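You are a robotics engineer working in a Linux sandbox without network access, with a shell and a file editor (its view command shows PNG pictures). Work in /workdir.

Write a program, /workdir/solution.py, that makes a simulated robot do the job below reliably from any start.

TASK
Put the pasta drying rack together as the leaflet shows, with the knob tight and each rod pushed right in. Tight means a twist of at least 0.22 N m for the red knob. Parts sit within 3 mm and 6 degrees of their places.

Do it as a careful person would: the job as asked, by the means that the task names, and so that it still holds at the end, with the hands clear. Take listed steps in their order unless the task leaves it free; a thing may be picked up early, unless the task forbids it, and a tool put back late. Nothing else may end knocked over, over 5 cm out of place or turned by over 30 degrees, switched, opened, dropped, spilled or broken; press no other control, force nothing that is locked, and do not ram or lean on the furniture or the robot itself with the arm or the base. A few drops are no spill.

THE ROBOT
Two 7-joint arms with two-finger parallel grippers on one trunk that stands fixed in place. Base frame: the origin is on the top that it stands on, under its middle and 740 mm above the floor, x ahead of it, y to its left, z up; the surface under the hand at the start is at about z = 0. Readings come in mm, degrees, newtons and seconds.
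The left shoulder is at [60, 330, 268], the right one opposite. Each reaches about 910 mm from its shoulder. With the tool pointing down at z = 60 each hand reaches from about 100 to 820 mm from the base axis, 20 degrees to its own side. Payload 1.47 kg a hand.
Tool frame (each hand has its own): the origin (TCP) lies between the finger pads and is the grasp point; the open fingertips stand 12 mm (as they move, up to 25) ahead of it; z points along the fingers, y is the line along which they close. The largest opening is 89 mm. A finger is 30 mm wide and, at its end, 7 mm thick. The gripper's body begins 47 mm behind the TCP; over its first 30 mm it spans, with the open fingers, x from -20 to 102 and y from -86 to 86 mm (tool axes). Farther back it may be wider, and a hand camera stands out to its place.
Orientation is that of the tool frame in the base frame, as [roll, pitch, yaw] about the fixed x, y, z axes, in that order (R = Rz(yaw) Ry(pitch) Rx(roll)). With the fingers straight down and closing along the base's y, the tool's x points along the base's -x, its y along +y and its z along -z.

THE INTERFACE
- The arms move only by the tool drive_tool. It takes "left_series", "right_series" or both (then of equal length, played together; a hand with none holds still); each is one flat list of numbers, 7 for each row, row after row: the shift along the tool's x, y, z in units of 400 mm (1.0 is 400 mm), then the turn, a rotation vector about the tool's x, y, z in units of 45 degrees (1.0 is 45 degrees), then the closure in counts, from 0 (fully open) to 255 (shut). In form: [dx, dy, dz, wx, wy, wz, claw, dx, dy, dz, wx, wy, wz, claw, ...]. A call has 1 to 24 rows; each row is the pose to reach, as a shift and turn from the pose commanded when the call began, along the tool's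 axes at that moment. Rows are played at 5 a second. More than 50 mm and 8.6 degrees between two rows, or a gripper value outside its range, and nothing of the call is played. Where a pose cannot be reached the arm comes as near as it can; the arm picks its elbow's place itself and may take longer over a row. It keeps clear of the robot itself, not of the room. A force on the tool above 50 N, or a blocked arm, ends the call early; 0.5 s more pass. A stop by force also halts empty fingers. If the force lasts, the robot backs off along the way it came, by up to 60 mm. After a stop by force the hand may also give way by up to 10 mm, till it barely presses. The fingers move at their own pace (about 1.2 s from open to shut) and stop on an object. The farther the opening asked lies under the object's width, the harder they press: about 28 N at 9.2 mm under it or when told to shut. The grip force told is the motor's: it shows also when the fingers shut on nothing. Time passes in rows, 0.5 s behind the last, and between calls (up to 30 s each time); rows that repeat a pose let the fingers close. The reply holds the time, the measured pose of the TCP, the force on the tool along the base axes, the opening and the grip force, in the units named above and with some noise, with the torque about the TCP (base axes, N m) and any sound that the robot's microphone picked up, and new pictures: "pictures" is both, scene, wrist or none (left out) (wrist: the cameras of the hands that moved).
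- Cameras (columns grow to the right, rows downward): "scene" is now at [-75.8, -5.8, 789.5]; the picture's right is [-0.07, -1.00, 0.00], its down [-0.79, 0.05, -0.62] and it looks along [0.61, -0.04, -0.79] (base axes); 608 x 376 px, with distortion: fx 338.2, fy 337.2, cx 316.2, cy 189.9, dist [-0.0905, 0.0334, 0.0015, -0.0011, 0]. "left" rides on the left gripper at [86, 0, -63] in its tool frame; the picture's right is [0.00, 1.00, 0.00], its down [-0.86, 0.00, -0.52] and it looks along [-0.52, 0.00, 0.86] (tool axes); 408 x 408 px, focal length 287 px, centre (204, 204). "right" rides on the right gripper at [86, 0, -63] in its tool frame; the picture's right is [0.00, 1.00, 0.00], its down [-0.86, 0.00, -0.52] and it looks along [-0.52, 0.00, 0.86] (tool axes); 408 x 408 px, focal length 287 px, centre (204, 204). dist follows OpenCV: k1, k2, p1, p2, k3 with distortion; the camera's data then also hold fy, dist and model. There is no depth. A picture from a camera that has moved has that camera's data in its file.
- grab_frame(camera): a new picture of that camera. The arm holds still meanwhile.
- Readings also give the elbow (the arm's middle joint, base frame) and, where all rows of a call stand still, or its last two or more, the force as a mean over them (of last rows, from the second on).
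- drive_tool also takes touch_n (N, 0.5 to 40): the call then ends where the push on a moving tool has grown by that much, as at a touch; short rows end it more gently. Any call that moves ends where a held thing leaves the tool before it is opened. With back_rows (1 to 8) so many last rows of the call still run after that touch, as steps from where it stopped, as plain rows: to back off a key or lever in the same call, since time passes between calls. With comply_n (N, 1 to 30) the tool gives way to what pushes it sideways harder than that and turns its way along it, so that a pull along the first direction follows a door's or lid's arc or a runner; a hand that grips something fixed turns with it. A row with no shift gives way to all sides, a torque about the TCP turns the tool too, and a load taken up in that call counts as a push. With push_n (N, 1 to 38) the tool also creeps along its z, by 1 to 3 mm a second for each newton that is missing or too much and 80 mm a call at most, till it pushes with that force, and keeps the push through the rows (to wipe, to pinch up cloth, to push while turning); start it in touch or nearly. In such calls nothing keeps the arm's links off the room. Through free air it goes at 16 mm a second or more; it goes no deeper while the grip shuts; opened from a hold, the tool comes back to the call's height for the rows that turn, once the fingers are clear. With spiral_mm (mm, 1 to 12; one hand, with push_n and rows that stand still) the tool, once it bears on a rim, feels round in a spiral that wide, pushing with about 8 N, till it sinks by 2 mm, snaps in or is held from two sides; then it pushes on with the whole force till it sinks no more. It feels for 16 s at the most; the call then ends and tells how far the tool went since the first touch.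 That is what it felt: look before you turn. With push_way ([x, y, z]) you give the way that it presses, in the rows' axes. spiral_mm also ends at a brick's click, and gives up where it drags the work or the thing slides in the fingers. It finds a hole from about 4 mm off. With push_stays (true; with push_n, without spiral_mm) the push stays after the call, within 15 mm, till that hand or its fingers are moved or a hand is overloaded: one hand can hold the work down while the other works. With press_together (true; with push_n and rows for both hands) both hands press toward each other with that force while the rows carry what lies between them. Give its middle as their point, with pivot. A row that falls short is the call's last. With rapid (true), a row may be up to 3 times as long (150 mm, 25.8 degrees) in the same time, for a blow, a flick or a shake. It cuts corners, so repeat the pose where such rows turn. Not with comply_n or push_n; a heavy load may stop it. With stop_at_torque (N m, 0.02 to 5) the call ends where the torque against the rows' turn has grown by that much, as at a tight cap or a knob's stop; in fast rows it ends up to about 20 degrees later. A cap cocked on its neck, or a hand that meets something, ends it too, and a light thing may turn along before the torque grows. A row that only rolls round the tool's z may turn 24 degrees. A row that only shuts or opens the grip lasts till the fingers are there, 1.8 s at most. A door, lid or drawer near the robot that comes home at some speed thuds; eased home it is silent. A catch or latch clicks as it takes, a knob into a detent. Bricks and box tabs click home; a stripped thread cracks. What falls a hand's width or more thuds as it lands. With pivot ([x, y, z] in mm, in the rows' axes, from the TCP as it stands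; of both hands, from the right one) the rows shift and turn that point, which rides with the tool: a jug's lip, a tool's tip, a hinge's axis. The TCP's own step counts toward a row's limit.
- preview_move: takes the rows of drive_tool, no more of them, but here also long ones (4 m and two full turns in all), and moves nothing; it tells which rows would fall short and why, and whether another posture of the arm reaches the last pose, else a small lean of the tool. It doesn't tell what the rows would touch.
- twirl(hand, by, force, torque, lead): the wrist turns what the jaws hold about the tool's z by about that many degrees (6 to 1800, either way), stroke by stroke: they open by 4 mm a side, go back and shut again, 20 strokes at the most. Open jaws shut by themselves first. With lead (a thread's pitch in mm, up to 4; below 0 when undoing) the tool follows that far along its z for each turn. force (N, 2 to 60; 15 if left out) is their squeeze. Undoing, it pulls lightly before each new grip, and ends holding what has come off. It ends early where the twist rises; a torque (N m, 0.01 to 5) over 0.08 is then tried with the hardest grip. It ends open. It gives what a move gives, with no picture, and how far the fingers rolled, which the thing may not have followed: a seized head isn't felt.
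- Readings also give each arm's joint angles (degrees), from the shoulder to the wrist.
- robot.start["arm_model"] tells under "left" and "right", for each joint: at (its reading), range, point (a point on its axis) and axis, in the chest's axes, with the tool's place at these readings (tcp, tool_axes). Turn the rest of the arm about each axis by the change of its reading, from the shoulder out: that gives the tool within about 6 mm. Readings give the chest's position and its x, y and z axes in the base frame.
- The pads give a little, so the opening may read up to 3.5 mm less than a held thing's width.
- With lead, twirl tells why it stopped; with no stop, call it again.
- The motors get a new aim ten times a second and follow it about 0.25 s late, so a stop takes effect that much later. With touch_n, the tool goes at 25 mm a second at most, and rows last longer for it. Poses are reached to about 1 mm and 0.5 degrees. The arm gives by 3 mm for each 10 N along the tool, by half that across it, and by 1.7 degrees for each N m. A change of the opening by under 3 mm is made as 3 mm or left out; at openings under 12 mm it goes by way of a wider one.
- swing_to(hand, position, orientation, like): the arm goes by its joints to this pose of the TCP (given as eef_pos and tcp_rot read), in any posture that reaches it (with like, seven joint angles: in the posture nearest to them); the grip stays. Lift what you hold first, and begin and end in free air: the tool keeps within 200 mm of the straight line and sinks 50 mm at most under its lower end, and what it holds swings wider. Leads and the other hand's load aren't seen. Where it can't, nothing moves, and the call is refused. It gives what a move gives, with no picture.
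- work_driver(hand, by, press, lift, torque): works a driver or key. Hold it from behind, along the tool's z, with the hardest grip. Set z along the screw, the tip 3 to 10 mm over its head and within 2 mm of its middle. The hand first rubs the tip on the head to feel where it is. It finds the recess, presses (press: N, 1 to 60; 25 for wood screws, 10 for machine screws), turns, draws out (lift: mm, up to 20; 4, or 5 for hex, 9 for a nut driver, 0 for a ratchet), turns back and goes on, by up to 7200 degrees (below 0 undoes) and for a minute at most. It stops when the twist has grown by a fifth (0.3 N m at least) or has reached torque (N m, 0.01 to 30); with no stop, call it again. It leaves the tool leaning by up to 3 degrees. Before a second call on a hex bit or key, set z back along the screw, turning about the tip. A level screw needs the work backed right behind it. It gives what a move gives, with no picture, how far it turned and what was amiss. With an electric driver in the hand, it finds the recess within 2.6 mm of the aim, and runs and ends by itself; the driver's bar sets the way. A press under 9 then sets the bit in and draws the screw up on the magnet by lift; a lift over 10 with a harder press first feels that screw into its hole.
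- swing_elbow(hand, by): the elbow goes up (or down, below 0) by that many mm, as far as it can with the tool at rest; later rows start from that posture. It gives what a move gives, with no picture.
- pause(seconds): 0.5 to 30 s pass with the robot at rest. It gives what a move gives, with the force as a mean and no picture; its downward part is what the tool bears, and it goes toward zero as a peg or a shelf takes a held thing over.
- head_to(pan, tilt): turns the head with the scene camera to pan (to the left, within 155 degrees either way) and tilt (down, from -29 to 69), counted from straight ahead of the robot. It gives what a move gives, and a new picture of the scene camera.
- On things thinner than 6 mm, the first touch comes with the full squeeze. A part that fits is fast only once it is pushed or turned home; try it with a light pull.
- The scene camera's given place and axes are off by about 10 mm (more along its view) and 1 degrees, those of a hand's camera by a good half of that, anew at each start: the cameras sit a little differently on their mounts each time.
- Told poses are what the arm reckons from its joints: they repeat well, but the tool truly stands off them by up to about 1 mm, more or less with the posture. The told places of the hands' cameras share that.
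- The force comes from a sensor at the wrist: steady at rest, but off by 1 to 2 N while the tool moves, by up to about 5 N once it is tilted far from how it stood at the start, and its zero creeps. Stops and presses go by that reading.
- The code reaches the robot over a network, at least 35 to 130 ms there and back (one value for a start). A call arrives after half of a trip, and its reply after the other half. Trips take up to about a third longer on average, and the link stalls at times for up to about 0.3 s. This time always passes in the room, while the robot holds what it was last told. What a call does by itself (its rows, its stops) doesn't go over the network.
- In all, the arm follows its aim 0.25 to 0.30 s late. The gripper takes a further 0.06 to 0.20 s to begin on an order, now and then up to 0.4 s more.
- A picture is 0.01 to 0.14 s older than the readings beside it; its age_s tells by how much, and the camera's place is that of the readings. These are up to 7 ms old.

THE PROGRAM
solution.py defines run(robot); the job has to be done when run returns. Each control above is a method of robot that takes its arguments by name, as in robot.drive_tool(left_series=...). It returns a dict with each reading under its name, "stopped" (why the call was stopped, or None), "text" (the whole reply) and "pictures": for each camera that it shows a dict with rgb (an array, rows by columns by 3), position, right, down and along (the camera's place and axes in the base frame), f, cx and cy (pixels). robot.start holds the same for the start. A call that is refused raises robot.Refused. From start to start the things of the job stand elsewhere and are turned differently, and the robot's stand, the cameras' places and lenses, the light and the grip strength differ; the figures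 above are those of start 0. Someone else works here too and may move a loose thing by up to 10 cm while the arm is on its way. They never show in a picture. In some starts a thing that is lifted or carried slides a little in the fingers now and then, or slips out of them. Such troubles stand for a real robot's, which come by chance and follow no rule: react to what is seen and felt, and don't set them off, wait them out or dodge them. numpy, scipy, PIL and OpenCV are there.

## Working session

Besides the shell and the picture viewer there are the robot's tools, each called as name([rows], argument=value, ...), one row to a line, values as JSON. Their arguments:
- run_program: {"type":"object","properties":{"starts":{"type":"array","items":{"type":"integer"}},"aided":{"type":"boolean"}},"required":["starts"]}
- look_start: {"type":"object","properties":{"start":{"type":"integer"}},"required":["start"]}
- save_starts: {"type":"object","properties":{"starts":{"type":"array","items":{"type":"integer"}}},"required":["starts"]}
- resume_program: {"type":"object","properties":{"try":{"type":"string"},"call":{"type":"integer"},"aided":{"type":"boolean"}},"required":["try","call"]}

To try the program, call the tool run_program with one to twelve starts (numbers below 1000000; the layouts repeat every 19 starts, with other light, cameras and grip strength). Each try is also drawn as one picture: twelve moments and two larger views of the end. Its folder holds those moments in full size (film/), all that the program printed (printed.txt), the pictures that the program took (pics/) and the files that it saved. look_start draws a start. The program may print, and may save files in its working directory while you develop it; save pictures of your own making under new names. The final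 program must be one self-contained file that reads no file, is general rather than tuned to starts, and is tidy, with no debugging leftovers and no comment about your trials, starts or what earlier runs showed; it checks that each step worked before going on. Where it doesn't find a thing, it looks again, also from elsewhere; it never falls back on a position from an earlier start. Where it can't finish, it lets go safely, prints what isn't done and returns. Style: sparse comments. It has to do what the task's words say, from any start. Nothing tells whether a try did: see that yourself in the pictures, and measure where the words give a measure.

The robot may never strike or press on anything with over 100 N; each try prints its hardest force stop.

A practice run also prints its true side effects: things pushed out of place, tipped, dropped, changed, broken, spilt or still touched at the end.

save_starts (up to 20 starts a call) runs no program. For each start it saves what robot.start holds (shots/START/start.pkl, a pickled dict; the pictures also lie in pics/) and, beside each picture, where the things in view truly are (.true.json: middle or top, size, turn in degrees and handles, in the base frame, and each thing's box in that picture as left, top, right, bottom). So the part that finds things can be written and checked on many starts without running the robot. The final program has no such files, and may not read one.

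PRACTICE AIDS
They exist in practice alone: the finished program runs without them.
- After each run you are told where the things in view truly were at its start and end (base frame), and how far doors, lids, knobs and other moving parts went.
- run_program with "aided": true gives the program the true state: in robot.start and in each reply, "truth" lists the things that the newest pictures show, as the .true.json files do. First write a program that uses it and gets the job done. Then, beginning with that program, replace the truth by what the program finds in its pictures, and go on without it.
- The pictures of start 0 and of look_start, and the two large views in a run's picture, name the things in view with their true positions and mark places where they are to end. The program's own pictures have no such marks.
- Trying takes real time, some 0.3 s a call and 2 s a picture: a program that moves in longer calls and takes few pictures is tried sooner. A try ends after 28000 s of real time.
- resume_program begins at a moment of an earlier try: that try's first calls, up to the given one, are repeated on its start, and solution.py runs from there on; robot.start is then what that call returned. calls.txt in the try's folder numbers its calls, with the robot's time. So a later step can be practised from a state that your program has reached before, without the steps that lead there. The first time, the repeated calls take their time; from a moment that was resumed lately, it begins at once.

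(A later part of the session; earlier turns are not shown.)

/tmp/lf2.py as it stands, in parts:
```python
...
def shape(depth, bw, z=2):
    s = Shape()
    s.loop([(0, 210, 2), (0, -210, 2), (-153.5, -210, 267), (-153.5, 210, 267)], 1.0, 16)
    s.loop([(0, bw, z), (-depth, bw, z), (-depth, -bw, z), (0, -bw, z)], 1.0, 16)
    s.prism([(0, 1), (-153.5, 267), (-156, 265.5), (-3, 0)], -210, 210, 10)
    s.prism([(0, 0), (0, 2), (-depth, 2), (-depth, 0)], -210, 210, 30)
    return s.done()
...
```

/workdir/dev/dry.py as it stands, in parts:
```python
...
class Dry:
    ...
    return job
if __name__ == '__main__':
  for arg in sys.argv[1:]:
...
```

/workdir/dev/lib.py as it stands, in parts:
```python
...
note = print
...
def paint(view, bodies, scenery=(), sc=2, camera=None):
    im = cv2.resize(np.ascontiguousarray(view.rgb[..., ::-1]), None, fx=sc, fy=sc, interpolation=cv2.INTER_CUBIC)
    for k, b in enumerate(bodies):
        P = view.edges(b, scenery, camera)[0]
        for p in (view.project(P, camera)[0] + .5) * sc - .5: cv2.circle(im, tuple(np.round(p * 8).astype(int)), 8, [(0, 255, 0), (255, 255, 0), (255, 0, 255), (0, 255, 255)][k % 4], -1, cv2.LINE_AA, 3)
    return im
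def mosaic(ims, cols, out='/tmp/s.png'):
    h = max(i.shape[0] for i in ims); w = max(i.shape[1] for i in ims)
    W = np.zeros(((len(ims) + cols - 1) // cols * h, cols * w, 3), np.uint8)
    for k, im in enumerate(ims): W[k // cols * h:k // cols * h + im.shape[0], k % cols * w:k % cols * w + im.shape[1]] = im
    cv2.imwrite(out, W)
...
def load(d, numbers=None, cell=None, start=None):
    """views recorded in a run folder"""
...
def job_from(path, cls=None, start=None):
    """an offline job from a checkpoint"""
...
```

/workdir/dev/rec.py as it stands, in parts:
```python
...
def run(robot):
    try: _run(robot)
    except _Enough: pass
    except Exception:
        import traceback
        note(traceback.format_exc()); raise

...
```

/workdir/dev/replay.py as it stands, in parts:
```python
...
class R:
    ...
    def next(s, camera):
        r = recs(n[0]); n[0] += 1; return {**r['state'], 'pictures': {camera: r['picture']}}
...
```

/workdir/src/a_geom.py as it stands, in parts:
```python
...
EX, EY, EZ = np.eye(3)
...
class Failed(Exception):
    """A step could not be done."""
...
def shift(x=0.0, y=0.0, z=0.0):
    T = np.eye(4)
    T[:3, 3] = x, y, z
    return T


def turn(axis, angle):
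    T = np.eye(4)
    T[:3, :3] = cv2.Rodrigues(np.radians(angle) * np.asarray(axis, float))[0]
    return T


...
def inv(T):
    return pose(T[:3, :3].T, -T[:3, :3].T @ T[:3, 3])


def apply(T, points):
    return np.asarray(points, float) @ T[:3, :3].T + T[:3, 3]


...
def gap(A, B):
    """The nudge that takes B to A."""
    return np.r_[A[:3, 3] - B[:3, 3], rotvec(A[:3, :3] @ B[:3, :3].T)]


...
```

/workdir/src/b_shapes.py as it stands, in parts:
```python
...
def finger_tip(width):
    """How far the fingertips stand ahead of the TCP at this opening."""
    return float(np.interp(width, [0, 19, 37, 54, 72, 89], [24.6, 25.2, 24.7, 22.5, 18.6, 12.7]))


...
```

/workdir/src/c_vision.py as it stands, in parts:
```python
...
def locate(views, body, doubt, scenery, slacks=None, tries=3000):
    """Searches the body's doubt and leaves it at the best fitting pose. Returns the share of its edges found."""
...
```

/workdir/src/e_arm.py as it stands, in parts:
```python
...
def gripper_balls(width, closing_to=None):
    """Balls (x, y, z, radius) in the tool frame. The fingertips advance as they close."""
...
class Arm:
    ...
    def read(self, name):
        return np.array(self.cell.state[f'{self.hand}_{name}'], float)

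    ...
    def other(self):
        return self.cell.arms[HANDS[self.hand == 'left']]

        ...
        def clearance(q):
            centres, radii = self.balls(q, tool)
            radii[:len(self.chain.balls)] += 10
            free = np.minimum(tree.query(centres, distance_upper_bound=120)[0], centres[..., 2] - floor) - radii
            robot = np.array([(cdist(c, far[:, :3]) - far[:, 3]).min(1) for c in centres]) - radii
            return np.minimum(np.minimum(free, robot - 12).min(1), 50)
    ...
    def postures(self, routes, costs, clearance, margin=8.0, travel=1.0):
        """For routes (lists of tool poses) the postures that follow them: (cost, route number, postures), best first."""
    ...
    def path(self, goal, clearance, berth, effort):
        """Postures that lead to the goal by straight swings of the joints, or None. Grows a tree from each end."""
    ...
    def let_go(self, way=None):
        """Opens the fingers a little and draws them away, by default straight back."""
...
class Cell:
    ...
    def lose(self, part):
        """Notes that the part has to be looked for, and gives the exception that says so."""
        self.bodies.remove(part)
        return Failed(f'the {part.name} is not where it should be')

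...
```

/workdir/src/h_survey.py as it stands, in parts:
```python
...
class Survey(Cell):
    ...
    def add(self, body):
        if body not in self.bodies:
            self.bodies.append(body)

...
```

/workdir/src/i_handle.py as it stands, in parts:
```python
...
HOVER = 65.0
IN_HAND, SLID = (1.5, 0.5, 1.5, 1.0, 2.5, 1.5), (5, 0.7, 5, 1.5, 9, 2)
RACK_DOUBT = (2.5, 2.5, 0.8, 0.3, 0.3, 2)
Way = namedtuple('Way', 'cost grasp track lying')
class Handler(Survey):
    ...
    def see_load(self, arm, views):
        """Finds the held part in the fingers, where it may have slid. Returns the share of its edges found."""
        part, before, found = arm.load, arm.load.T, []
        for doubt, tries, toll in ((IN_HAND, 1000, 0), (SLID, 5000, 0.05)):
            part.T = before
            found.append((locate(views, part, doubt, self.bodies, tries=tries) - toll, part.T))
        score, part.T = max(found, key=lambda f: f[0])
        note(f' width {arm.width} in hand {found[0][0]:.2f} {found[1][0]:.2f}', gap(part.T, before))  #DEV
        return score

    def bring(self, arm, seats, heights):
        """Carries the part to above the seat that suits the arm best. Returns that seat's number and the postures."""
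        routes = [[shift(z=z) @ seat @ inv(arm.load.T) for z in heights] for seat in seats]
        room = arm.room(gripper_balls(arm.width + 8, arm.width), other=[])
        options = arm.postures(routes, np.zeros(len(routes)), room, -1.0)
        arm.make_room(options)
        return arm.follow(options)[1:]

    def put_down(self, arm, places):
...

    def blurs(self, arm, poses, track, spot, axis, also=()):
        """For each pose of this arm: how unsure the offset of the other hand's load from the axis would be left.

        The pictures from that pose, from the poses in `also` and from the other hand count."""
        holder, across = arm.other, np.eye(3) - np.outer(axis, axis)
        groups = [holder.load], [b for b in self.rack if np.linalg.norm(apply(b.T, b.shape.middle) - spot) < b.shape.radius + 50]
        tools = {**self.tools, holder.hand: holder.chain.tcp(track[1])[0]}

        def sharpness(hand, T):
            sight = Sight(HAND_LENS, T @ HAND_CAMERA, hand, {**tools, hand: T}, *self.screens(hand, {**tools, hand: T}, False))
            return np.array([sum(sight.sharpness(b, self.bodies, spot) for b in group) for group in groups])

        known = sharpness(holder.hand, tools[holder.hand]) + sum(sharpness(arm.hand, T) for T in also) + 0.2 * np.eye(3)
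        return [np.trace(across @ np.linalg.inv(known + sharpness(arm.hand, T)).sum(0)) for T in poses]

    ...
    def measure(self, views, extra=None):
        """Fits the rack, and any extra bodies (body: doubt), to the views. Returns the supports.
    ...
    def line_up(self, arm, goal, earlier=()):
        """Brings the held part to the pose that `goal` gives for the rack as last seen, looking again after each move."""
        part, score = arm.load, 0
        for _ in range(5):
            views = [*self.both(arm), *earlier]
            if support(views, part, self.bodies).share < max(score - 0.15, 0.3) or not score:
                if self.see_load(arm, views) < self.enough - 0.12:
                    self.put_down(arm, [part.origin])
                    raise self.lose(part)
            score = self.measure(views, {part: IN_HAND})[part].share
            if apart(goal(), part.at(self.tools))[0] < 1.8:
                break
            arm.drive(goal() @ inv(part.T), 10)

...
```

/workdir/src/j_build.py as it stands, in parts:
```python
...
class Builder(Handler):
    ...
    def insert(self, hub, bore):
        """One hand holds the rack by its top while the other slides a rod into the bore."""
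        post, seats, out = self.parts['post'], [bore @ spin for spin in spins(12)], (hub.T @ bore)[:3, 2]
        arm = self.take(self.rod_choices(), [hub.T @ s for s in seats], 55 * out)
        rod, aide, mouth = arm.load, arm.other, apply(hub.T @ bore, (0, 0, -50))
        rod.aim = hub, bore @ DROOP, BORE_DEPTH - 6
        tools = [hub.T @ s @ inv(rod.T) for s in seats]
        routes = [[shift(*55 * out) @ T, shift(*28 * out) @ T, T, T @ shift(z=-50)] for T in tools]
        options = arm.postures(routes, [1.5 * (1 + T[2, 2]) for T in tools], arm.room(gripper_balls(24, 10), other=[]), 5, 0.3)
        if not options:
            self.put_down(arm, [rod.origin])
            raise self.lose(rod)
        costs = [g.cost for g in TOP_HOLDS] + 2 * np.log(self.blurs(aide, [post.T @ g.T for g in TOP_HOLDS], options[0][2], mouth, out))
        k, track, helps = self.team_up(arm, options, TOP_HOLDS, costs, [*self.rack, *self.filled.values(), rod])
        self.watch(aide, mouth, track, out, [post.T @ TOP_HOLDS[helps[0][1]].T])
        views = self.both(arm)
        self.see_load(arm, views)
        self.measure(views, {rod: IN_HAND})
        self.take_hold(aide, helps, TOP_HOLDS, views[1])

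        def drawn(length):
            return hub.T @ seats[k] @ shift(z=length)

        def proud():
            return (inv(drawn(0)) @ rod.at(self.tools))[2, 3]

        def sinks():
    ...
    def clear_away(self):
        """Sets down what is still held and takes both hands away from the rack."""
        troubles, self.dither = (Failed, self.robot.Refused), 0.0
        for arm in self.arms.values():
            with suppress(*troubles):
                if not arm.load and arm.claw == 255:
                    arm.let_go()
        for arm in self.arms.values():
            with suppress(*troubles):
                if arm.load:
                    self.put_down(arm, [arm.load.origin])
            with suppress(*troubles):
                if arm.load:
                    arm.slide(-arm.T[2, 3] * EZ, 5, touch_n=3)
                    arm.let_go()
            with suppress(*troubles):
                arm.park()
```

View /tmp/s.png

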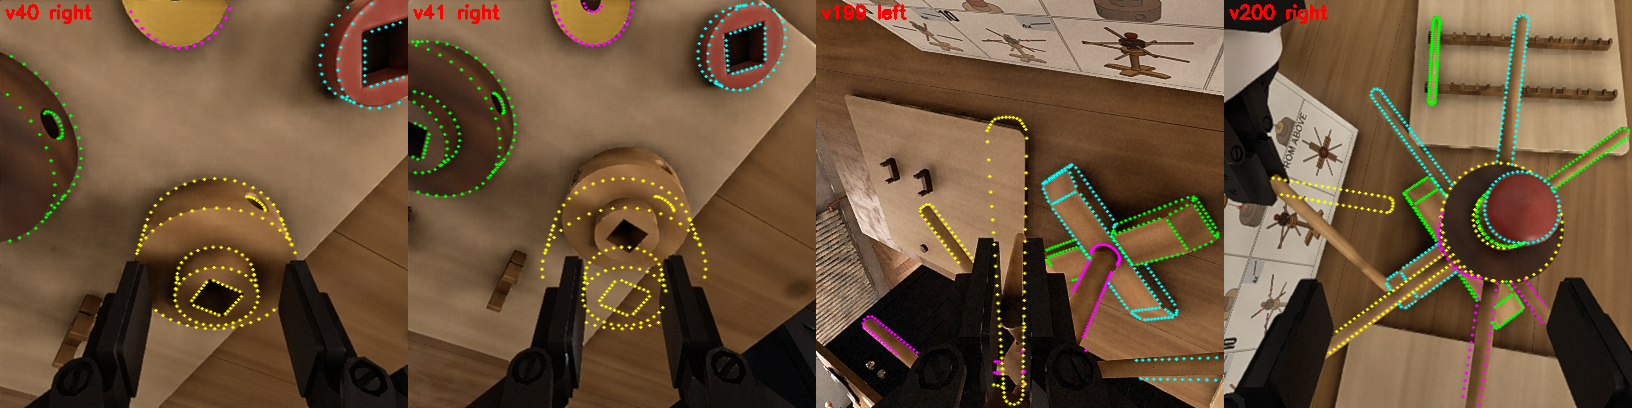

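```bash
cd /workdir; python3 - <<'E'
p='src/i_handle.py'; t=open(p).read()
t=t.replace("IN_HAND, SLID = (1.5, 0.5, 1.5, 1.0, 2.5, 1.5), (5, 0.7, 5, 1.5, 9, 2)\n",
"IN_HAND, SLID, SWUNG = (1.5, 0.5, 1.5, 1.0, 2.5, 1.5), (5, 0.7, 5, 1.5, 9, 2), (10, 1, 10, 2.5, 10, 2.5)\n")
t=t.replace('''        score, part.T = max(found, key=lambda f: f[0])
        note(f' width {arm.width} in hand {found[0][0]:.2f} {found[1][0]:.2f}', gap(part.T, before))  #DEV
        return score
''','''        score, part.T = max(*found, (self.enough - 0.14, before), key=lambda f: f[0])
        note(f' width {arm.width} in hand {found[0][0]:.2f} {found[1][0]:.2f}', gap(part.T, before))  #DEV
        return score

    def check_load(self, arm, views):
        """Finds the held part in the fingers. If it has all but slipped out, or cannot be seen, it is put back."""
        part, before = arm.load, arm.load.T
        score = self.see_load(arm, views)
        if score > self.enough:
            return
        near, pads = part.T, shift(z=finger_tip(arm.width) - 9)
        found = [(max(score + 0.1, self.enough), near)]
        for angle in range(-90, 91, 30):
            for length in range(-75, 76, 30) if part.slender else [0]:
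                part.T = pads @ turn(EY, angle) @ inv(pads) @ before @ shift(z=length)
                found.append((locate(views, part, SWUNG, self.bodies, tries=1500), part.T))
        part.T = max(found, key=lambda f: f[0])[1]
        note(' wide', np.sort([f[0] for f in found[1:]])[::-1][:6], gap(part.T, before))  #DEV
        if score < self.enough - 0.12 or not np.allclose(part.T, near):
            raise self.put_back(arm)
''')
t=t.replace('''    def blurs(self, arm,''','''    def put_back(self, arm):
        """Lays the load down where it came from, to be taken afresh. Gives the exception that says so."""
        part = arm.load
        if arm.other.claw == 255:
            arm.other.let_go()
        places = [part.origin @ flip @ twin for flip in part.flips for twin in part.twins]
        for lift in (0, 15, 35):
            with suppress(Failed):
                if arm.load:
                    self.put_down(arm, [shift(z=lift) @ place for place in places])
        return self.lose(part) if part in self.bodies and not arm.load else Failed(f'the {part.name} could not be put back')

    def blurs(self, arm,''')
t=t.replace('''                if self.see_load(arm, views) < self.enough - 0.12:
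                    self.put_down(arm, [part.origin])
                    raise self.lose(part)
''','''                self.check_load(arm, views)
''')
open(p,'w').write(t)
p='src/j_build.py'; t=open(p).read()
t=t.replace('''            self.put_down(arm, [rod.origin])
            raise self.lose(rod)
''','''            raise self.put_back(arm)
''')
t=t.replace('''        self.see_load(arm, views)
        self.measure(views, {rod: IN_HAND})
''','''        self.check_load(arm, views)
        self.measure(views, {rod: IN_HAND})
''')
t=t.replace('''                    self.put_down(arm, [arm.load.origin])
''','''                    self.put_back(arm)
''')
open(p,'w').write(t)
E
sed -n 60,90p dev/lib.py | cut -c1-200; sed -n 1,75p src/c_vision.py | cut -c1-150
```

```text
        src = open('/workdir/dev/rec.py').read()
        exec(src[src.index('_PROPS ='):src.index('class _Enough')], ns); ns['_calls'] = [0]
    d = pickle.load(open(path, 'rb'))
    n = int(path.split('start')[-1].split('/')[0].split('_')[0]) % 19
    return restore(cls or Builder, FakeRobot({**shot(n), **d['state']}), d)
# ---------------------------------------------------------------- seeing

Support = namedtuple('Support', 'share visible')


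class Sight:
    """A camera's pose and lens, and where the robot stands in its way."""

    def __init__(self, lens, camera, hand, tools, screens, balls):
        self.camera, self.hand, self.tools, self.screens, self.balls = camera, hand, tools, screens, balls
        self.focal = np.array([lens['f'], lens.get('fy', lens['f'])])
        self.centre = np.array([lens['cx'], lens['cy']]) - 0.5
        self.dist = np.array(lens.get('dist', np.zeros(5)), float)
        self.size = np.array(np.shape(lens['rgb'])[1::-1])

    def project(self, points, camera=None):
        """Pixels of the points, and which of them fall inside the picture."""
        q = apply(inv(self.camera if camera is None else camera), points)
        xy = q[..., :2] / np.maximum(q[..., 2:], 1)
        r2 = (xy ** 2).sum(-1, keepdims=True)
        if self.dist.any():
            k1, k2, p1, p2, _ = self.dist
            skew = 2 * xy.prod(-1, keepdims=True) * [p1, p2] + (r2 + 2 * xy ** 2) * [p2, p1]
            xy = xy * (1 + k1 * r2 + k2 * r2 ** 2) + skew
        uv = self.centre + self.focal * xy
        return uv, (q[..., 2] > 20) & (r2[..., 0] < 2.5) & (uv > 3).all(-1) & (uv < self.size - 4).all(-1)

    def hidden(self, points, bodies, eye):
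        hidden = np.zeros(len(points), bool)
        rays = points - eye
        length = np.linalg.norm(rays, axis=1)
        rays = rays / length[:, None]

        def crossed(centre, radius):
            along = np.clip(rays @ (centre - eye), 0, length)
            return np.linalg.norm(eye + along[:, None] * rays - centre, axis=1) < radius

        for shape, T in self.screens + [(b.shape, b.at(self.tools)) for b in bodies]:
            near = ~hidden & crossed(apply(T, shape.middle), shape.radius)
            if near.any():
                hidden[near] = shape.hides(apply(inv(T), points[near]), apply(inv(T), eye))
        for ball in self.balls:
            if self.project(ball[:3])[1] or np.linalg.norm(ball[:3] - eye) < 8 * ball[3]:
                hidden |= crossed(ball[:3], ball[3])
        return hidden

    def edges(self, body, scenery, camera=None):
        """The body's edge samples that can be seen and told apart: points, directions, weights, numbers."""
        camera = self.camera if camera is None else camera
        T = body.at(self.tools)
        points, ways, weights, numbers = body.shape.samples(apply(inv(T), camera[:3, 3]))
        points, ways = apply(T, points), ways @ T[:3, :3].T
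        uv, keep = self.project(points, camera)
        tangents = self.project(points + ways, camera)[0] - uv
        scale = np.linalg.norm(tangents, axis=1)
        keep &= scale > 0.2 * np.median(scale)
        keep[keep] = ~self.hidden(points[keep], [body] + [b for b in scenery if b is not body], camera[:3, 3])
        k = np.flatnonzero(keep)
        t = tangents[k] / scale[k, None]
        offsets = uv[k][:, None] - uv[k]
        across = np.abs(offsets[..., 0] * t[:, 1, None] - offsets[..., 1] * t[:, 0, None])
        twin = (across < 2.2) & (np.abs(offsets).max(2) < 5) & (np.abs(t @ t.T) > 0.9) & (numbers[k][:, None] != numbers[k])
        return points[k], ways[k], weights[k] * np.where(twin.any(1), 0.15, 1), numbers[k]

    def sharpness(self, body, scenery, spot):
        """How well the body's edges round the spot would fix its place (an information matrix)."""
        points, ways, weights, numbers = self.edges(body, scenery)
        rays = points - self.camera[:3, 3]
        slopes = np.cross(rays, ways)
        slopes *= (self.focal[0] / np.linalg.norm(slopes, axis=1) / np.linalg.norm(rays, axis=1))[:, None]
        weights = weights * np.exp(-((points - spot) ** 2).sum(1) / 70 ** 2) / (0.4 + 0.04 * np.bincount(numbers)[numbers])
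        return slopes.T @ (slopes * weights[:, None])


class View(Sight):
```

```bash
cd /workdir; python3 - <<'E'
p='src/i_handle.py'; t=open(p).read()
a=t.index("        places = [part.origin @ flip @ twin for flip"); b=t.index("    def blurs(")
t=t[:a]+'''        self.put_down(arm, [shift(z=z) @ part.origin @ flip @ twin for z in (0, 15, 35) for flip in part.flips for twin in part.twins])
        return self.lose(part)

'''+t[b:]
t=t.replace('''        """Carries the part to above the seat that suits the arm best. Returns that seat's number and the postures."""''','''        """Carries the part to above the lowest seat that suits the arm. Returns that seat's number and the postures."""''')
t=t.replace("options = arm.postures(routes, np.zeros(len(routes)), room, -1.0)","options = arm.postures(routes, [apply(seat, arm.load.shape.middle)[2] / 5 for seat in seats], room, -1.0)")
open(p,'w').write(t)
E
cat > dev/t_wide.py <<'E'
from dry import *
import importlib.util, lib
ns = {}
for f in sorted(glob.glob('/workdir/src/[a-c]_*.py')): exec(open(f).read(), ns)
for k in ('locate', 'fit', 'support', 'hunt'): setattr(lib, k, ns[k])
lib.note = print
def case(run, cp, numbers):
    d = f'/workdir/runs/{run}'; job = job_from(f'{d}/{cp}'); job.layout = 0
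    cell, vs = load(d, numbers)
    rec = vs[-1].rec; job.state.update(rec['state'])
    for name, T, hand in vs[0].rec['bodies']:
        b = job.parts.get(name)
        if b is not None:
            b.hand = hand
            if hand: b.origin = b.origin if b.origin is not None and b.origin[2, 3] < 40 else b.T; b.T = T; b.held_width = 10
            elif b.base is None: b.T = T
    arm = next(a for a in job.arms.values() if a.load); part = arm.load
    job.robot = Dry(job); ns['note'] = print
    for a in job.arms.values(): a.claw = 255 if a.width < 36 else 0
    t0 = time.process_time(); keep = job.put_back
    def put_back(arm):
        mosaic([paint(v, [part], job.bodies, sc=1) for v in vs], 2, f'/tmp/w_{run[-2:]}_{numbers[0]}.png')
        print('search took', time.process_time() - t0); job.see_load = lambda *a: 0.8
        e = keep(arm); print('put back', part.T[:3, 3], 'origin', part.origin[:3, 3], 'tool z', arm.T[:3, 2], 'calls', job.robot.n); return e
    job.put_back = put_back
    try: job.check_load(arm, vs); print('kept')
    except Failed as e: print('Failed', e)
if __name__ == '__main__':
    case('047_start68', 'cp_14.pkl', [136, 137])
    case('043_start59', 'cp_17.pkl', [199, 200])
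    case('043_start59', 'cp_17.pkl', [202, 203])
E
cd dev; OMP_NUM_THREADS=1 python3 t_wide.py 2>&1 | tail -30 | cut -c1-200
```

```text
 width 9.6 in hand 0.24 0.25 [0. 0. 0. 0. 0. 0.]
 wide [0.81 0.81 0.72 0.67 0.66 0.65] [-24.13   0.62  55.16  -0.36  63.99  -0.31]
search took 14.949304952999999
 put down [-0.03 -0.04  1.17  0.    0.   -0.  ]
put back [517.04 416.92  64.11] origin [517.07 416.96  27.94] tool z [ 0.36 -0.91 -0.22] calls 6
Failed the rod 4 is not where it should be
 width 9.6 in hand 0.37 0.31 [0. 0. 0. 0. 0. 0.]
 wide [0.68 0.67 0.66 0.66 0.63 0.63] [-27.5    1.83  56.44  -0.85  60.06  -1.22]
search took 15.940831558000003
 put down [-0.04 -0.03  1.19 -0.   -0.    0.  ]
put back [426.96 314.06  63.72] origin [427.   314.1   27.53] tool z [ 0.49 -0.83 -0.25] calls 7
Failed the rod 7 is not where it should be
 width 9.6 in hand 0.43 0.39 [-1.15  0.    0.6  -0.03 -0.12  0.05]
 wide [0.7  0.65 0.64 0.63 0.61 0.56] [   4.07    0.45   -6.79   -3.09 -111.99    1.85]
search took 12.653660940999998
 put down [-0.04 -0.03  1.18  0.    0.   -0.  ]
put back [426.96 314.06  63.71] origin [427.   314.1   27.53] tool z [ 0.34 -0.92 -0.18] calls 8
Failed the rod 7 is not where it should be
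```

```bash
cd /workdir/dev; cat > /tmp/t.py <<'E'
import sys; sys.path.insert(0, '/workdir/dev')
from t_wide import *
orig = Arm.postures
def post(self, routes, costs, clearance, *a):
    o = orig(self, routes, costs, clearance, *a)
    if len(routes) == 72:
        seen = set()
        for c, k, tr in o:
            if k not in seen: seen.add(k); print(f'  cost {c:.1f} lift {k // 24} flip {k % 24 // 12} roll {k % 12 * 30} z', routes[k][1][:3, 2], 'clear', clearance(tr))
        for k in range(0, 72, 12):
            T = routes[k][1]; B = gripper_balls(17.6, 9.6); P = apply(T, B[:, :3]); print(k, T[:3, 3], T[:3, 2], 'lowest', (P[:, 2] - B[:, 3]).min(), B[(P[:, 2] - B[:, 3]).argmin()])
    return o
Arm.postures = post
case('047_start68', 'cp_14.pkl', [136, 137])
E
OMP_NUM_THREADS=1 python3 /tmp/t.py 2>&1 | tail -30 | cut -c1-200; python3 -c "
from PIL import Image; import numpy as np
Image.fromarray(np.hstack([np.array(Image.open(f'/tmp/w_{k}.png')) for k in ('68_136','59_199')])).save('/tmp/a.png')"
```

```text
 width 9.6 in hand 0.24 0.25 [0. 0. 0. 0. 0. 0.]
 wide [0.81 0.81 0.72 0.67 0.66 0.65] [-24.13   0.62  55.16  -0.36  63.99  -0.31]
search took 14.239587859
  cost 14.3 lift 2 flip 0 roll 300 z [ 0.36 -0.91 -0.22] clear [13.21  6.88]
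  cost 15.6 lift 2 flip 0 roll 270 z [ 0.42 -0.91 -0.  ] clear [21.05 -0.06]
  cost 20.6 lift 2 flip 0 roll 60 z [-0.4  -0.89 -0.21] clear [47.48  5.57]
0 [518.76 498.23  26.28] [-0.03 -0.9  -0.43] lowest -43.15646952956695 [ 86.   0. -74.  24.]
12 [515.38 335.65  27.06] [ 0.03  0.9  -0.44] lowest -41.37689840220828 [ 86.   0. -74.  24.]
24 [518.76 498.23  41.28] [-0.03 -0.9  -0.43] lowest -28.156469529566948 [ 86.   0. -74.  24.]
36 [515.38 335.65  42.06] [ 0.03  0.9  -0.44] lowest -26.376898402208276 [ 86.   0. -74.  24.]
48 [518.76 498.23  61.28] [-0.03 -0.9  -0.43] lowest -8.156469529566948 [ 86.   0. -74.  24.]
60 [515.38 335.65  62.06] [ 0.03  0.9  -0.44] lowest -6.376898402208276 [ 86.   0. -74.  24.]
 put down [-0.03 -0.04  1.17  0.    0.   -0.  ]
put back [517.04 416.92  64.11] origin [517.07 416.96  27.94] tool z [ 0.36 -0.91 -0.22] calls 6
Failed the rod 4 is not where it should be
```

View /tmp/a.png

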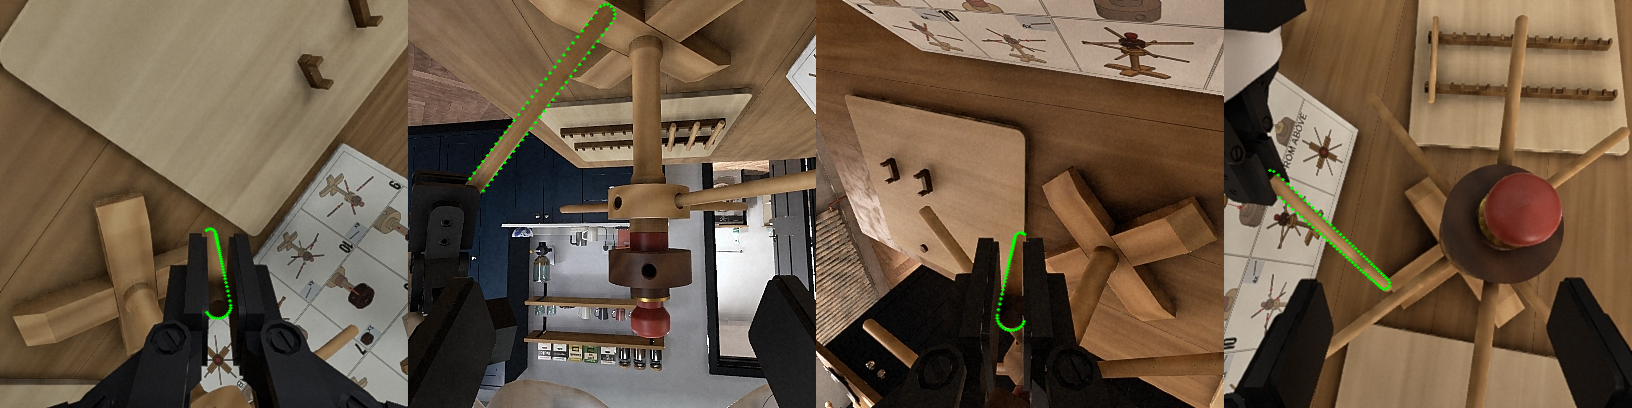

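```bash
cd /workdir; wc -l src/*.py; ls dev bak; cat src/i_handle.py
```

```text
    86 src/a_geom.py
   292 src/b_shapes.py
   365 src/c_vision.py
    86 src/d_chain.py
   388 src/e_arm.py
   111 src/f_parts.py
    81 src/g_grasp.py
   196 src/h_survey.py
   324 src/i_handle.py
   395 src/j_build.py
    10 src/z_run.py
  2334 total
bak:
cache6
ctx10a
ctx11a
ctx11b
ctx12a
ctx5a
ctx6a
ctx7a
ctx8a
ctx9a
src_282340

dev:
armfit.py
base.py
build.py
cache
carry.py
depth.py
dry.py
eng.py
finds.py
knobyaw.py
knobyaw2.py
knobyaw3.py
leaf.pkl
lg.py
lib.py
lint.py
m1.py
m2.py
m3.py
m4.py
m5.py
m6.py
m7.py
measure.py
mkcp.py
ov.py
rec.py
replay.py
rodtrace.py
rt2.py
sheet.py
show.py
slips.py
swivel.py
swivel2.py
t1.py
t2.py
t_bore.py
t_bore2.py
t_cal.py
t_col.py
t_dbg.py
t_fall.py
t_find.py
t_grip.py
t_grip2.py
t_grip3.py
t_leaf.py
t_meas.py
t_ref.py
t_ref2.py
t_ref3.py
t_ref4.py
t_ref5.py
t_rods.py
t_row.py
t_sw.py
t_sw2.py
t_tray.py
t_ways.py
t_wide.py
t_yaw.py
x_twist.py
yawtrace.py
# ---------------------------------------------------------------- taking and placing

HOVER = 65.0
IN_HAND, SLID, SWUNG = (1.5, 0.5, 1.5, 1.0, 2.5, 1.5), (5, 0.7, 5, 1.5, 9, 2), (10, 1, 10, 2.5, 10, 2.5)
RACK_DOUBT = (2.5, 2.5, 0.8, 0.3, 0.3, 2)
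Way = namedtuple('Way', 'cost grasp track lying')


class Handler(Survey):
    """Takes parts, carries them and feels them into their places."""

    @property
    def rack(self):
        """The mounted parts but for the rods, each after its base."""
        return [part for part in self.parts.values() if part.seat is not None and part not in self.rods]

    def reach_costs(self, arm, part, grasps, seats, away):
        """For each grasp, the least cost of holding the part at one of the seats and away from it."""
        tools = [seat @ g.T for g in grasps for seat in seats]
        room = arm.room(gripper_balls(grasps[0].width + 8, grasps[0].width), [part], [])
        costs = np.full(len(grasps), np.inf)
        for cost, k, _ in arm.postures([[shift(*away) @ T, T] for T in tools], np.zeros(len(tools)), room, 1.0, 0)[::-1]:
            costs[k // len(seats)] = cost
        return costs

    def ways_to_take(self, arm, part, seats, away):
        """The ways of taking the part so that it can be brought to a seat, best first."""
        ways = []
        for kind in dict.fromkeys((g.opening, g.width) for g in part.grasps):
            picks = [(g, part.T @ flip) for g in part.grasps for flip in part.flips]
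            picks = [(g, T) for g, T in picks if (g.opening, g.width) == kind and (T @ g.T)[2, 2] < -0.3]
            if not picks or (ways and self.dither < 3):
                continue
            routes = [[T @ g.T @ shift(z=-HOVER), T @ g.T, shift(z=40) @ T @ g.T] for g, T in picks]
            options = arm.postures(routes, [g.cost for g, _ in picks], arm.room(gripper_balls(*kind), [part], []), 1.0, 0.5)
            numbers = list(dict.fromkeys(k for _, k, _ in options))[:40]
            if numbers:
                later = dict(zip(numbers, self.reach_costs(arm, part, [picks[k][0] for k in numbers], seats, away)))
                ways += [Way(cost + later[k], picks[k][0], track, picks[k][1]) for cost, k, track in options if later.get(k, np.inf) < np.inf]
        return sorted(ways, key=lambda way: way.cost)

    def take(self, choices, seats, away):
        """Picks up a part by the best of the choices (arm, part), a fallen part first. Returns the arm."""
        for arm in self.arms.values():
            if arm.load:
                return arm
        plans = [(arm, part, self.ways_to_take(arm, part, seats, away)) for arm, part in choices]
        plans = [plan for plan in plans if plan[2]]
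        if not plans:
            raise Failed(f'the {choices[0][1].name} cannot be reached')
        arm, part, ways = min(plans, key=lambda p: (p[1].origin is None, p[2][0].cost + p[0].distance(p[1]) / 100))
        arm.make_room(ways)
        arm.open_to(ways[0].grasp.opening)
        way = arm.follow(ways)
        grasp, part.T = way.grasp, way.lying
        if grasp.opening != ways[0].grasp.opening:
            arm.open_to(grasp.opening)
        score = locate([self.look(arm.hand)], part, (1.5, 1.5, 0.6, 1, 1, 2), self.bodies, tries=600)
        note(f'take {part.name}: {arm.hand} cost {way.cost:.1f} w{grasp.width} tilt {180 - lean(arm.T):.0f} seen {score:.2f}', gap(part.T, way.lying))  #DEV
        if score < self.enough:
            raise self.lose(part)
        goal = part.T @ grasp.T
        arm.drive(goal @ shift(z=-45))
        blocked = arm.drive(goal, 5, touch_n=5) and apart(arm.T, goal)[0] > 2.5
        if blocked or not self.still_there(arm, part):
            note('touched on the way', blocked, gap(arm.T, goal))  #DEV
            arm.drive(goal @ shift(z=-HOVER))
            raise self.lose(part)
        if grasp.grazing:
            arm.slide(-5 * EZ, 1, touch_n=3)
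            note(' grazed', bool(self.state['stopped']), gap(arm.T, goal), arm.force)  #DEV
            if arm.force[2] > 10:
                arm.slide(2.5 * EZ)
        arm.open_to(0)
        part.origin, part.T, part.hand, part.held_width = part.T, inv(arm.T) @ part.T, arm.hand, grasp.width
        arm.check_hold()
        arm.slide(40 * EZ, 10)
        if self.see_load(arm, [self.look(arm.hand)]) < self.enough - 0.05:
            arm.slide(-40 * EZ, 5, touch_n=4)
            arm.let_go()
            raise self.lose(part)
        if self.rack:
            self.carry_in(arm)
        return arm

    def carry_in(self, arm):
        """Carries the load to the rack's side before it is raised, which keeps it from the table's edge."""
        part, axes = arm.load, self.leaflet.T[:3, :3]
        x, y, _ = (apply(part.at(self.tools), part.shape.middle) - self.rack[0].T[:3, 3]) @ axes
        arm.slide_clear([axes @ (-max(x, 0), np.sign(y) * (130 + part.shape.radius) - y, rise) for rise in (15, 40, 70)])
        note(' carried to', arm.T[:3, 3])  #DEV

    def still_there(self, arm, part):
        """Whether the part lies between the open fingers as planned."""
        planned = part.T
        score = locate([self.look(arm.hand)], part, (1.2, 1.2, 0.6, 1, 1, 1.5), self.bodies, tries=400)
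        note(f' between the fingers {score:.2f}', gap(part.T, planned))  #DEV
        return score > self.enough - 0.05 and apart(part.T, planned)[0] < 5

    def see_load(self, arm, views):
        """Finds the held part in the fingers, where it may have slid. Returns the share of its edges found."""
        part, before, found = arm.load, arm.load.T, []
        for doubt, tries, toll in ((IN_HAND, 1000, 0), (SLID, 5000, 0.05)):
            part.T = before
            found.append((locate(views, part, doubt, self.bodies, tries=tries) - toll, part.T))
        score, part.T = max(*found, (self.enough - 0.14, before), key=lambda f: f[0])
        note(f' width {arm.width} in hand {found[0][0]:.2f} {found[1][0]:.2f}', gap(part.T, before))  #DEV
        return score

    def check_load(self, arm, views):
        """Finds the held part in the fingers. If it has all but slipped out, or cannot be seen, it is put back."""
        part, before = arm.load, arm.load.T
        score = self.see_load(arm, views)
        if score > self.enough:
            return
        near, pads = part.T, shift(z=finger_tip(arm.width) - 9)
        found = [(max(score + 0.1, self.enough), near)]
        for angle in range(-90, 91, 30):
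            for length in range(-75, 76, 30) if part.slender else [0]:
                part.T = pads @ turn(EY, angle) @ inv(pads) @ before @ shift(z=length)
                found.append((locate(views, part, SWUNG, self.bodies, tries=1500), part.T))
        part.T = max(found, key=lambda f: f[0])[1]
        note(' wide', np.sort([f[0] for f in found[1:]])[::-1][:6], gap(part.T, before))  #DEV
        if score < self.enough - 0.12 or not np.allclose(part.T, near):
            raise self.put_back(arm)

    def bring(self, arm, seats, heights):
        """Carries the part to above the lowest seat that suits the arm. Returns that seat's number and the postures."""
        routes = [[shift(z=z) @ seat @ inv(arm.load.T) for z in heights] for seat in seats]
        room = arm.room(gripper_balls(arm.width + 8, arm.width), other=[])
        options = arm.postures(routes, [apply(seat, arm.load.shape.middle)[2] / 5 for seat in seats], room, -1.0)
        arm.make_room(options)
        return arm.follow(options)[1:]

    def put_down(self, arm, places):
        part = arm.load
        place = places[self.bring(arm, places, (45, 3))[0]]
        self.see_load(arm, [self.look(arm.hand)])
        if not arm.drive(shift(z=12) @ place @ inv(part.T), 6, touch_n=5):
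            arm.slide(-18 * EZ, 2, touch_n=3)
        note(' put down', gap(part.at(self.tools), place))  #DEV
        arm.let_go()

    def put_back(self, arm):
        """Lays the load down where it came from, to be taken afresh. Gives the exception that says so."""
        part = arm.load
        if arm.other.claw == 255:
            arm.other.let_go()
        self.put_down(arm, [shift(z=z) @ part.origin @ flip @ twin for z in (0, 15, 35) for flip in part.flips for twin in part.twins])
        return self.lose(part)

    def blurs(self, arm, poses, track, spot, axis, also=()):
        """For each pose of this arm: how unsure the offset of the other hand's load from the axis would be left.

        The pictures from that pose, from the poses in `also` and from the other hand count."""
        holder, across = arm.other, np.eye(3) - np.outer(axis, axis)
        groups = [holder.load], [b for b in self.rack if np.linalg.norm(apply(b.T, b.shape.middle) - spot) < b.shape.radius + 50]
        tools = {**self.tools, holder.hand: holder.chain.tcp(track[1])[0]}

        def sharpness(hand, T):
            sight = Sight(HAND_LENS, T @ HAND_CAMERA, hand, {**tools, hand: T}, *self.screens(hand, {**tools, hand: T}, False))
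            return np.array([sum(sight.sharpness(b, self.bodies, spot) for b in group) for group in groups])

        known = sharpness(holder.hand, tools[holder.hand]) + sum(sharpness(arm.hand, T) for T in also) + 0.2 * np.eye(3)
        return [np.trace(across @ np.linalg.inv(known + sharpness(arm.hand, T)).sum(0)) for T in poses]

    def watch(self, arm, spot, track, axis=EZ, also=()):
        """Brings this arm's camera to where it best shows the other's load at the spot. Returns the blur left."""
        slants = [(tilt, roll) for tilt in (12, 30, 50, 70) for roll in (0, 180)] + [(85, 0)]
        ways = [(distance, azimuth, *slant) for distance in (180, 250) for azimuth in range(0, 360, 20) for slant in slants]
        poses = [gaze(spot, *way) for way in ways]
        arm.open_to(OPEN)
        options = arm.postures([[T] for T in poses], np.zeros(len(ways)), arm.room(other=track), 10, 0.3)[:300]
        numbers = list({option[1] for option in options})
        blur = dict(zip(numbers, self.blurs(arm, [poses[k] for k in numbers], track, spot, axis, also)))
        k = arm.follow(sorted(options, key=lambda option: option[0] + 4 * np.log(blur[option[1]])))[1]
        note(f' watch {ways[k]} blur {np.sqrt(blur[k]):.2f}')  #DEV
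        return np.sqrt(blur[k])

    def both(self, arm):
        return [self.look(arm.hand), self.look(arm.other.hand)]

    def measure(self, views, extra=None):
        """Fits the rack, and any extra bodies (body: doubt), to the views. Returns the supports.

        The fit starts once from the told cameras and once from where each view by itself shows the rack."""
        foot, rack, results = self.rack[0], {part: part.play for part in self.rack}, []
        doubts, slacks = {**rack, **(extra or {})}, [(0.25, 0.08)] + [(1.0, 0.15)] * (len(views) - 1)
        before = {b: b.T for b in doubts}  #DEV
        places, level = {part: part.place for part in rack}, {foot: upright(*foot.T[:3, 3], heading(foot.T[:3, 0]))}
        moves = [foot.T @ inv(hunt([view], foot, RACK_DOUBT, self.bodies, 1500, 1, self.rack[1:])[0]) for view in views]
        for cameras in ([view.camera for view in views], [move @ view.camera for move, view in zip(moves, views)]):
            for part, place in places.items():
                part.place = place
            shares, visible = np.array(list(fit(views, rack, self.bodies, slacks, (4, 3), level, starts=cameras).values())).T
            results.append((shares @ visible / max(visible.sum(), 1), cameras, {part: part.place for part in rack}))
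        score, cameras, places = max(results, key=lambda result: result[0])
        for part, place in places.items():
            part.place = place
        found = fit(views, doubts, self.bodies, slacks, (4, 3, 2), level, starts=cameras)
        note(f'   {"/".join(f"{r[0]:.2f}" for r in results)}/{visible.sum():.0f}:', ' '.join(f'{b.name[:4]} {found[b].share:.2f}' for b in doubts), *[gap(b.T, before[b]) for b in (self.rack[-1], *(extra or ()))][:3])  #DEV
        if score <= 0.42:
            raise Failed('the rack is not where it was')
        return found

    def line_up(self, arm, goal, earlier=()):
        """Brings the held part to the pose that `goal` gives for the rack as last seen, looking again after each move."""
        part, score = arm.load, 0
        for _ in range(5):
            views = [*self.both(arm), *earlier]
            if support(views, part, self.bodies).share < max(score - 0.15, 0.3) or not score:
                self.check_load(arm, views)
            score = self.measure(views, {part: IN_HAND})[part].share
            if apart(goal(), part.at(self.tools))[0] < 1.8:
                break
            arm.drive(goal() @ inv(part.T), 10)

    def feel_in(self, arm, mouth, point, depth, fit_within, push, dabs):
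        """Dabs the held part round the pose where it begins to engage, along its z, till it sinks in by the depth."""
        goal, out, steady = mouth @ inv(arm.load.T), mouth[:3, 2], arm.other.T
        point = apply(arm.load.T, point)
        places = np.mgrid[-3:3.1:0.2, -3:3.1:0.2].reshape(2, -1).T @ mouth[:3, :2].T
        belief = 1 / (1 + (places ** 2).sum(1) / 1.5) ** 2
        near = np.exp(-((places[:, None] - places) ** 2).sum(2) / 0.4)
        scale = fit_within / 0.6
        for _ in range(dabs):
            arm.settle(shift(*(scale * places[(near @ belief).argmax()] + 3 * out)) @ goal, out, point, fit_within / 2)
            aim = apply(arm.T, point) - apply(goal, point)
            if not arm.slide(-(3 + depth) * out, 1.4, touch_n=push):
                return True
            reached = (apply(arm.T, point) - apply(goal, point)) @ out
            note(f'  dab at {reached:.1f}', np.cross(out, np.cross(aim, out)), arm.force, gap(arm.other.T, steady)[:3])  #DEV
            if reached < -1.2 - depth / 4:
                return True
            belief *= 1 - 0.9 * np.exp(-(np.cross(places - aim / scale, out) ** 2).sum(1) ** 2 / 0.2)
            arm.slide(max(4 - reached, 4) * out)
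            if apart(arm.other.T, steady)[0] > 1:
                arm.other.drive(steady)
        arm.slide(15 * out, 10)
        return False

    def team_up(self, arm, options, holds, costs, skip, sweeps=(0,)):
        """The arm goes to its best option that leaves the other a hold on the rack while its wrist rolls by the sweeps.

        Returns the option's number and postures, and the other arm's options."""
        aide, post, plans = arm.other, self.parts['post'], []
        routes = [[post.T @ g.T @ shift(z=-HOVER), post.T @ g.T] for g in holds]
        tool = gripper_balls(holds[0].opening, holds[0].width)
        for cost, k, track in options:
            if len(plans) < 8 and sum(plan[1] == k for plan in plans) < 2:
                taken = [q + sweep * np.eye(7)[6] for q in track for sweep in sweeps]
                helps = aide.postures(routes, costs, aide.room(tool, skip, taken), 5, 0.3)
                if helps:
                    plans.append((cost + helps[0][0], k, track, helps))
        plans.sort(key=lambda plan: plan[0])
        arm.make_room(plans)
        return arm.follow(plans)[1:]

    def take_hold(self, arm, options, holds, earlier):
        """Grips the rack by one of the holds. The earlier view helps to find it."""
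        post = self.parts['post']
        arm.open_to(holds[0].opening)
        hold = holds[arm.follow(options)[1]]
        note(' team', arm.other.T[:3, 2], 'aide', arm.T[:3, 2], f'{heading(arm.T[:3, 0]):.0f}')  #DEV
        self.measure([self.look(arm.hand), earlier])
        stopped = arm.drive(post.T @ hold.T, 5, touch_n=4)
        if not stopped:
            arm.settle(post.T @ hold.T, -arm.T[:3, 2], within=0.5)
            arm.open_to(0)
        note(' hold', stopped, arm.width, arm.force)  #DEV
        if stopped or abs(arm.width - hold.width) > 4:
            arm.let_go()
            raise Failed('the rack could not be held')

    # -------- after a mishap

    def view_rack(self):
        free = [arm for arm in self.arms.values() if not arm.load]
        spot, views = apply(self.rack[0].T, (0, 0, 150 if len(self.rack) > 2 else 20)), []
        for arm, aside in zip(free * 2, (50, 50 if len(free) > 1 else 125)):
            views += self.look_at(arm, spot, 320, around(self.ahead - arm.chain.side * aside), (55, 40, 70))
        return views

    def find_rack(self):
        """Looks at the rack from two sides, and searches for it if it has moved. Returns the views."""
        foot, old, views = self.rack[0], self.rack[0].T, self.view_rack()
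        try:
            self.measure(views)
        except Failed:
            foot.T = old
            self.find_again(foot)
            foot.T = min((foot.T @ spin for spin in spins(4)), key=lambda T: apart(T, old)[1])
            views = self.view_rack()
            self.measure(views)
        return views

    def find_part(self, part, views):
        """Looks for a lost part in or over the seat that it was meant for, and on the table."""
        last, best = part.T, (0.45, None)
        if part.aim and np.linalg.norm((last - part.aim[0].T @ part.aim[1])[:3, 3]) < part.aim[2] + 70:
            base, seat, run = part.aim
            for z in np.arange(0, run + 4, 8):
                part.T = base.T @ seat @ shift(z=z)
                score = locate(views, part, (2, 2, 3, 3, 3, 3 if part in self.rods else 25), self.bodies, [(1, 0.15)] * len(views), 2000)
                best = max(best, (score, part.T), key=lambda b: b[0])
            note(f'{part.name} on the rack {best[0]:.2f}', *([] if best[1] is None else [gap(best[1], base.T @ seat)]))  #DEV
        if best[0] < 0.68:
            try:
                part.T = last
                return self.find_again(part)
            except Failed:
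                if best[1] is None:
                    raise
        part.T = best[1]
        self.add(part)

    def recover(self):
        for arm in self.arms.values():
            if not arm.load and arm.claw == 255:
                arm.let_go()
        views = self.find_rack() if self.rack else []
        for part in self.parts.values():
            if part not in self.bodies:
                self.find_part(part, views)
```

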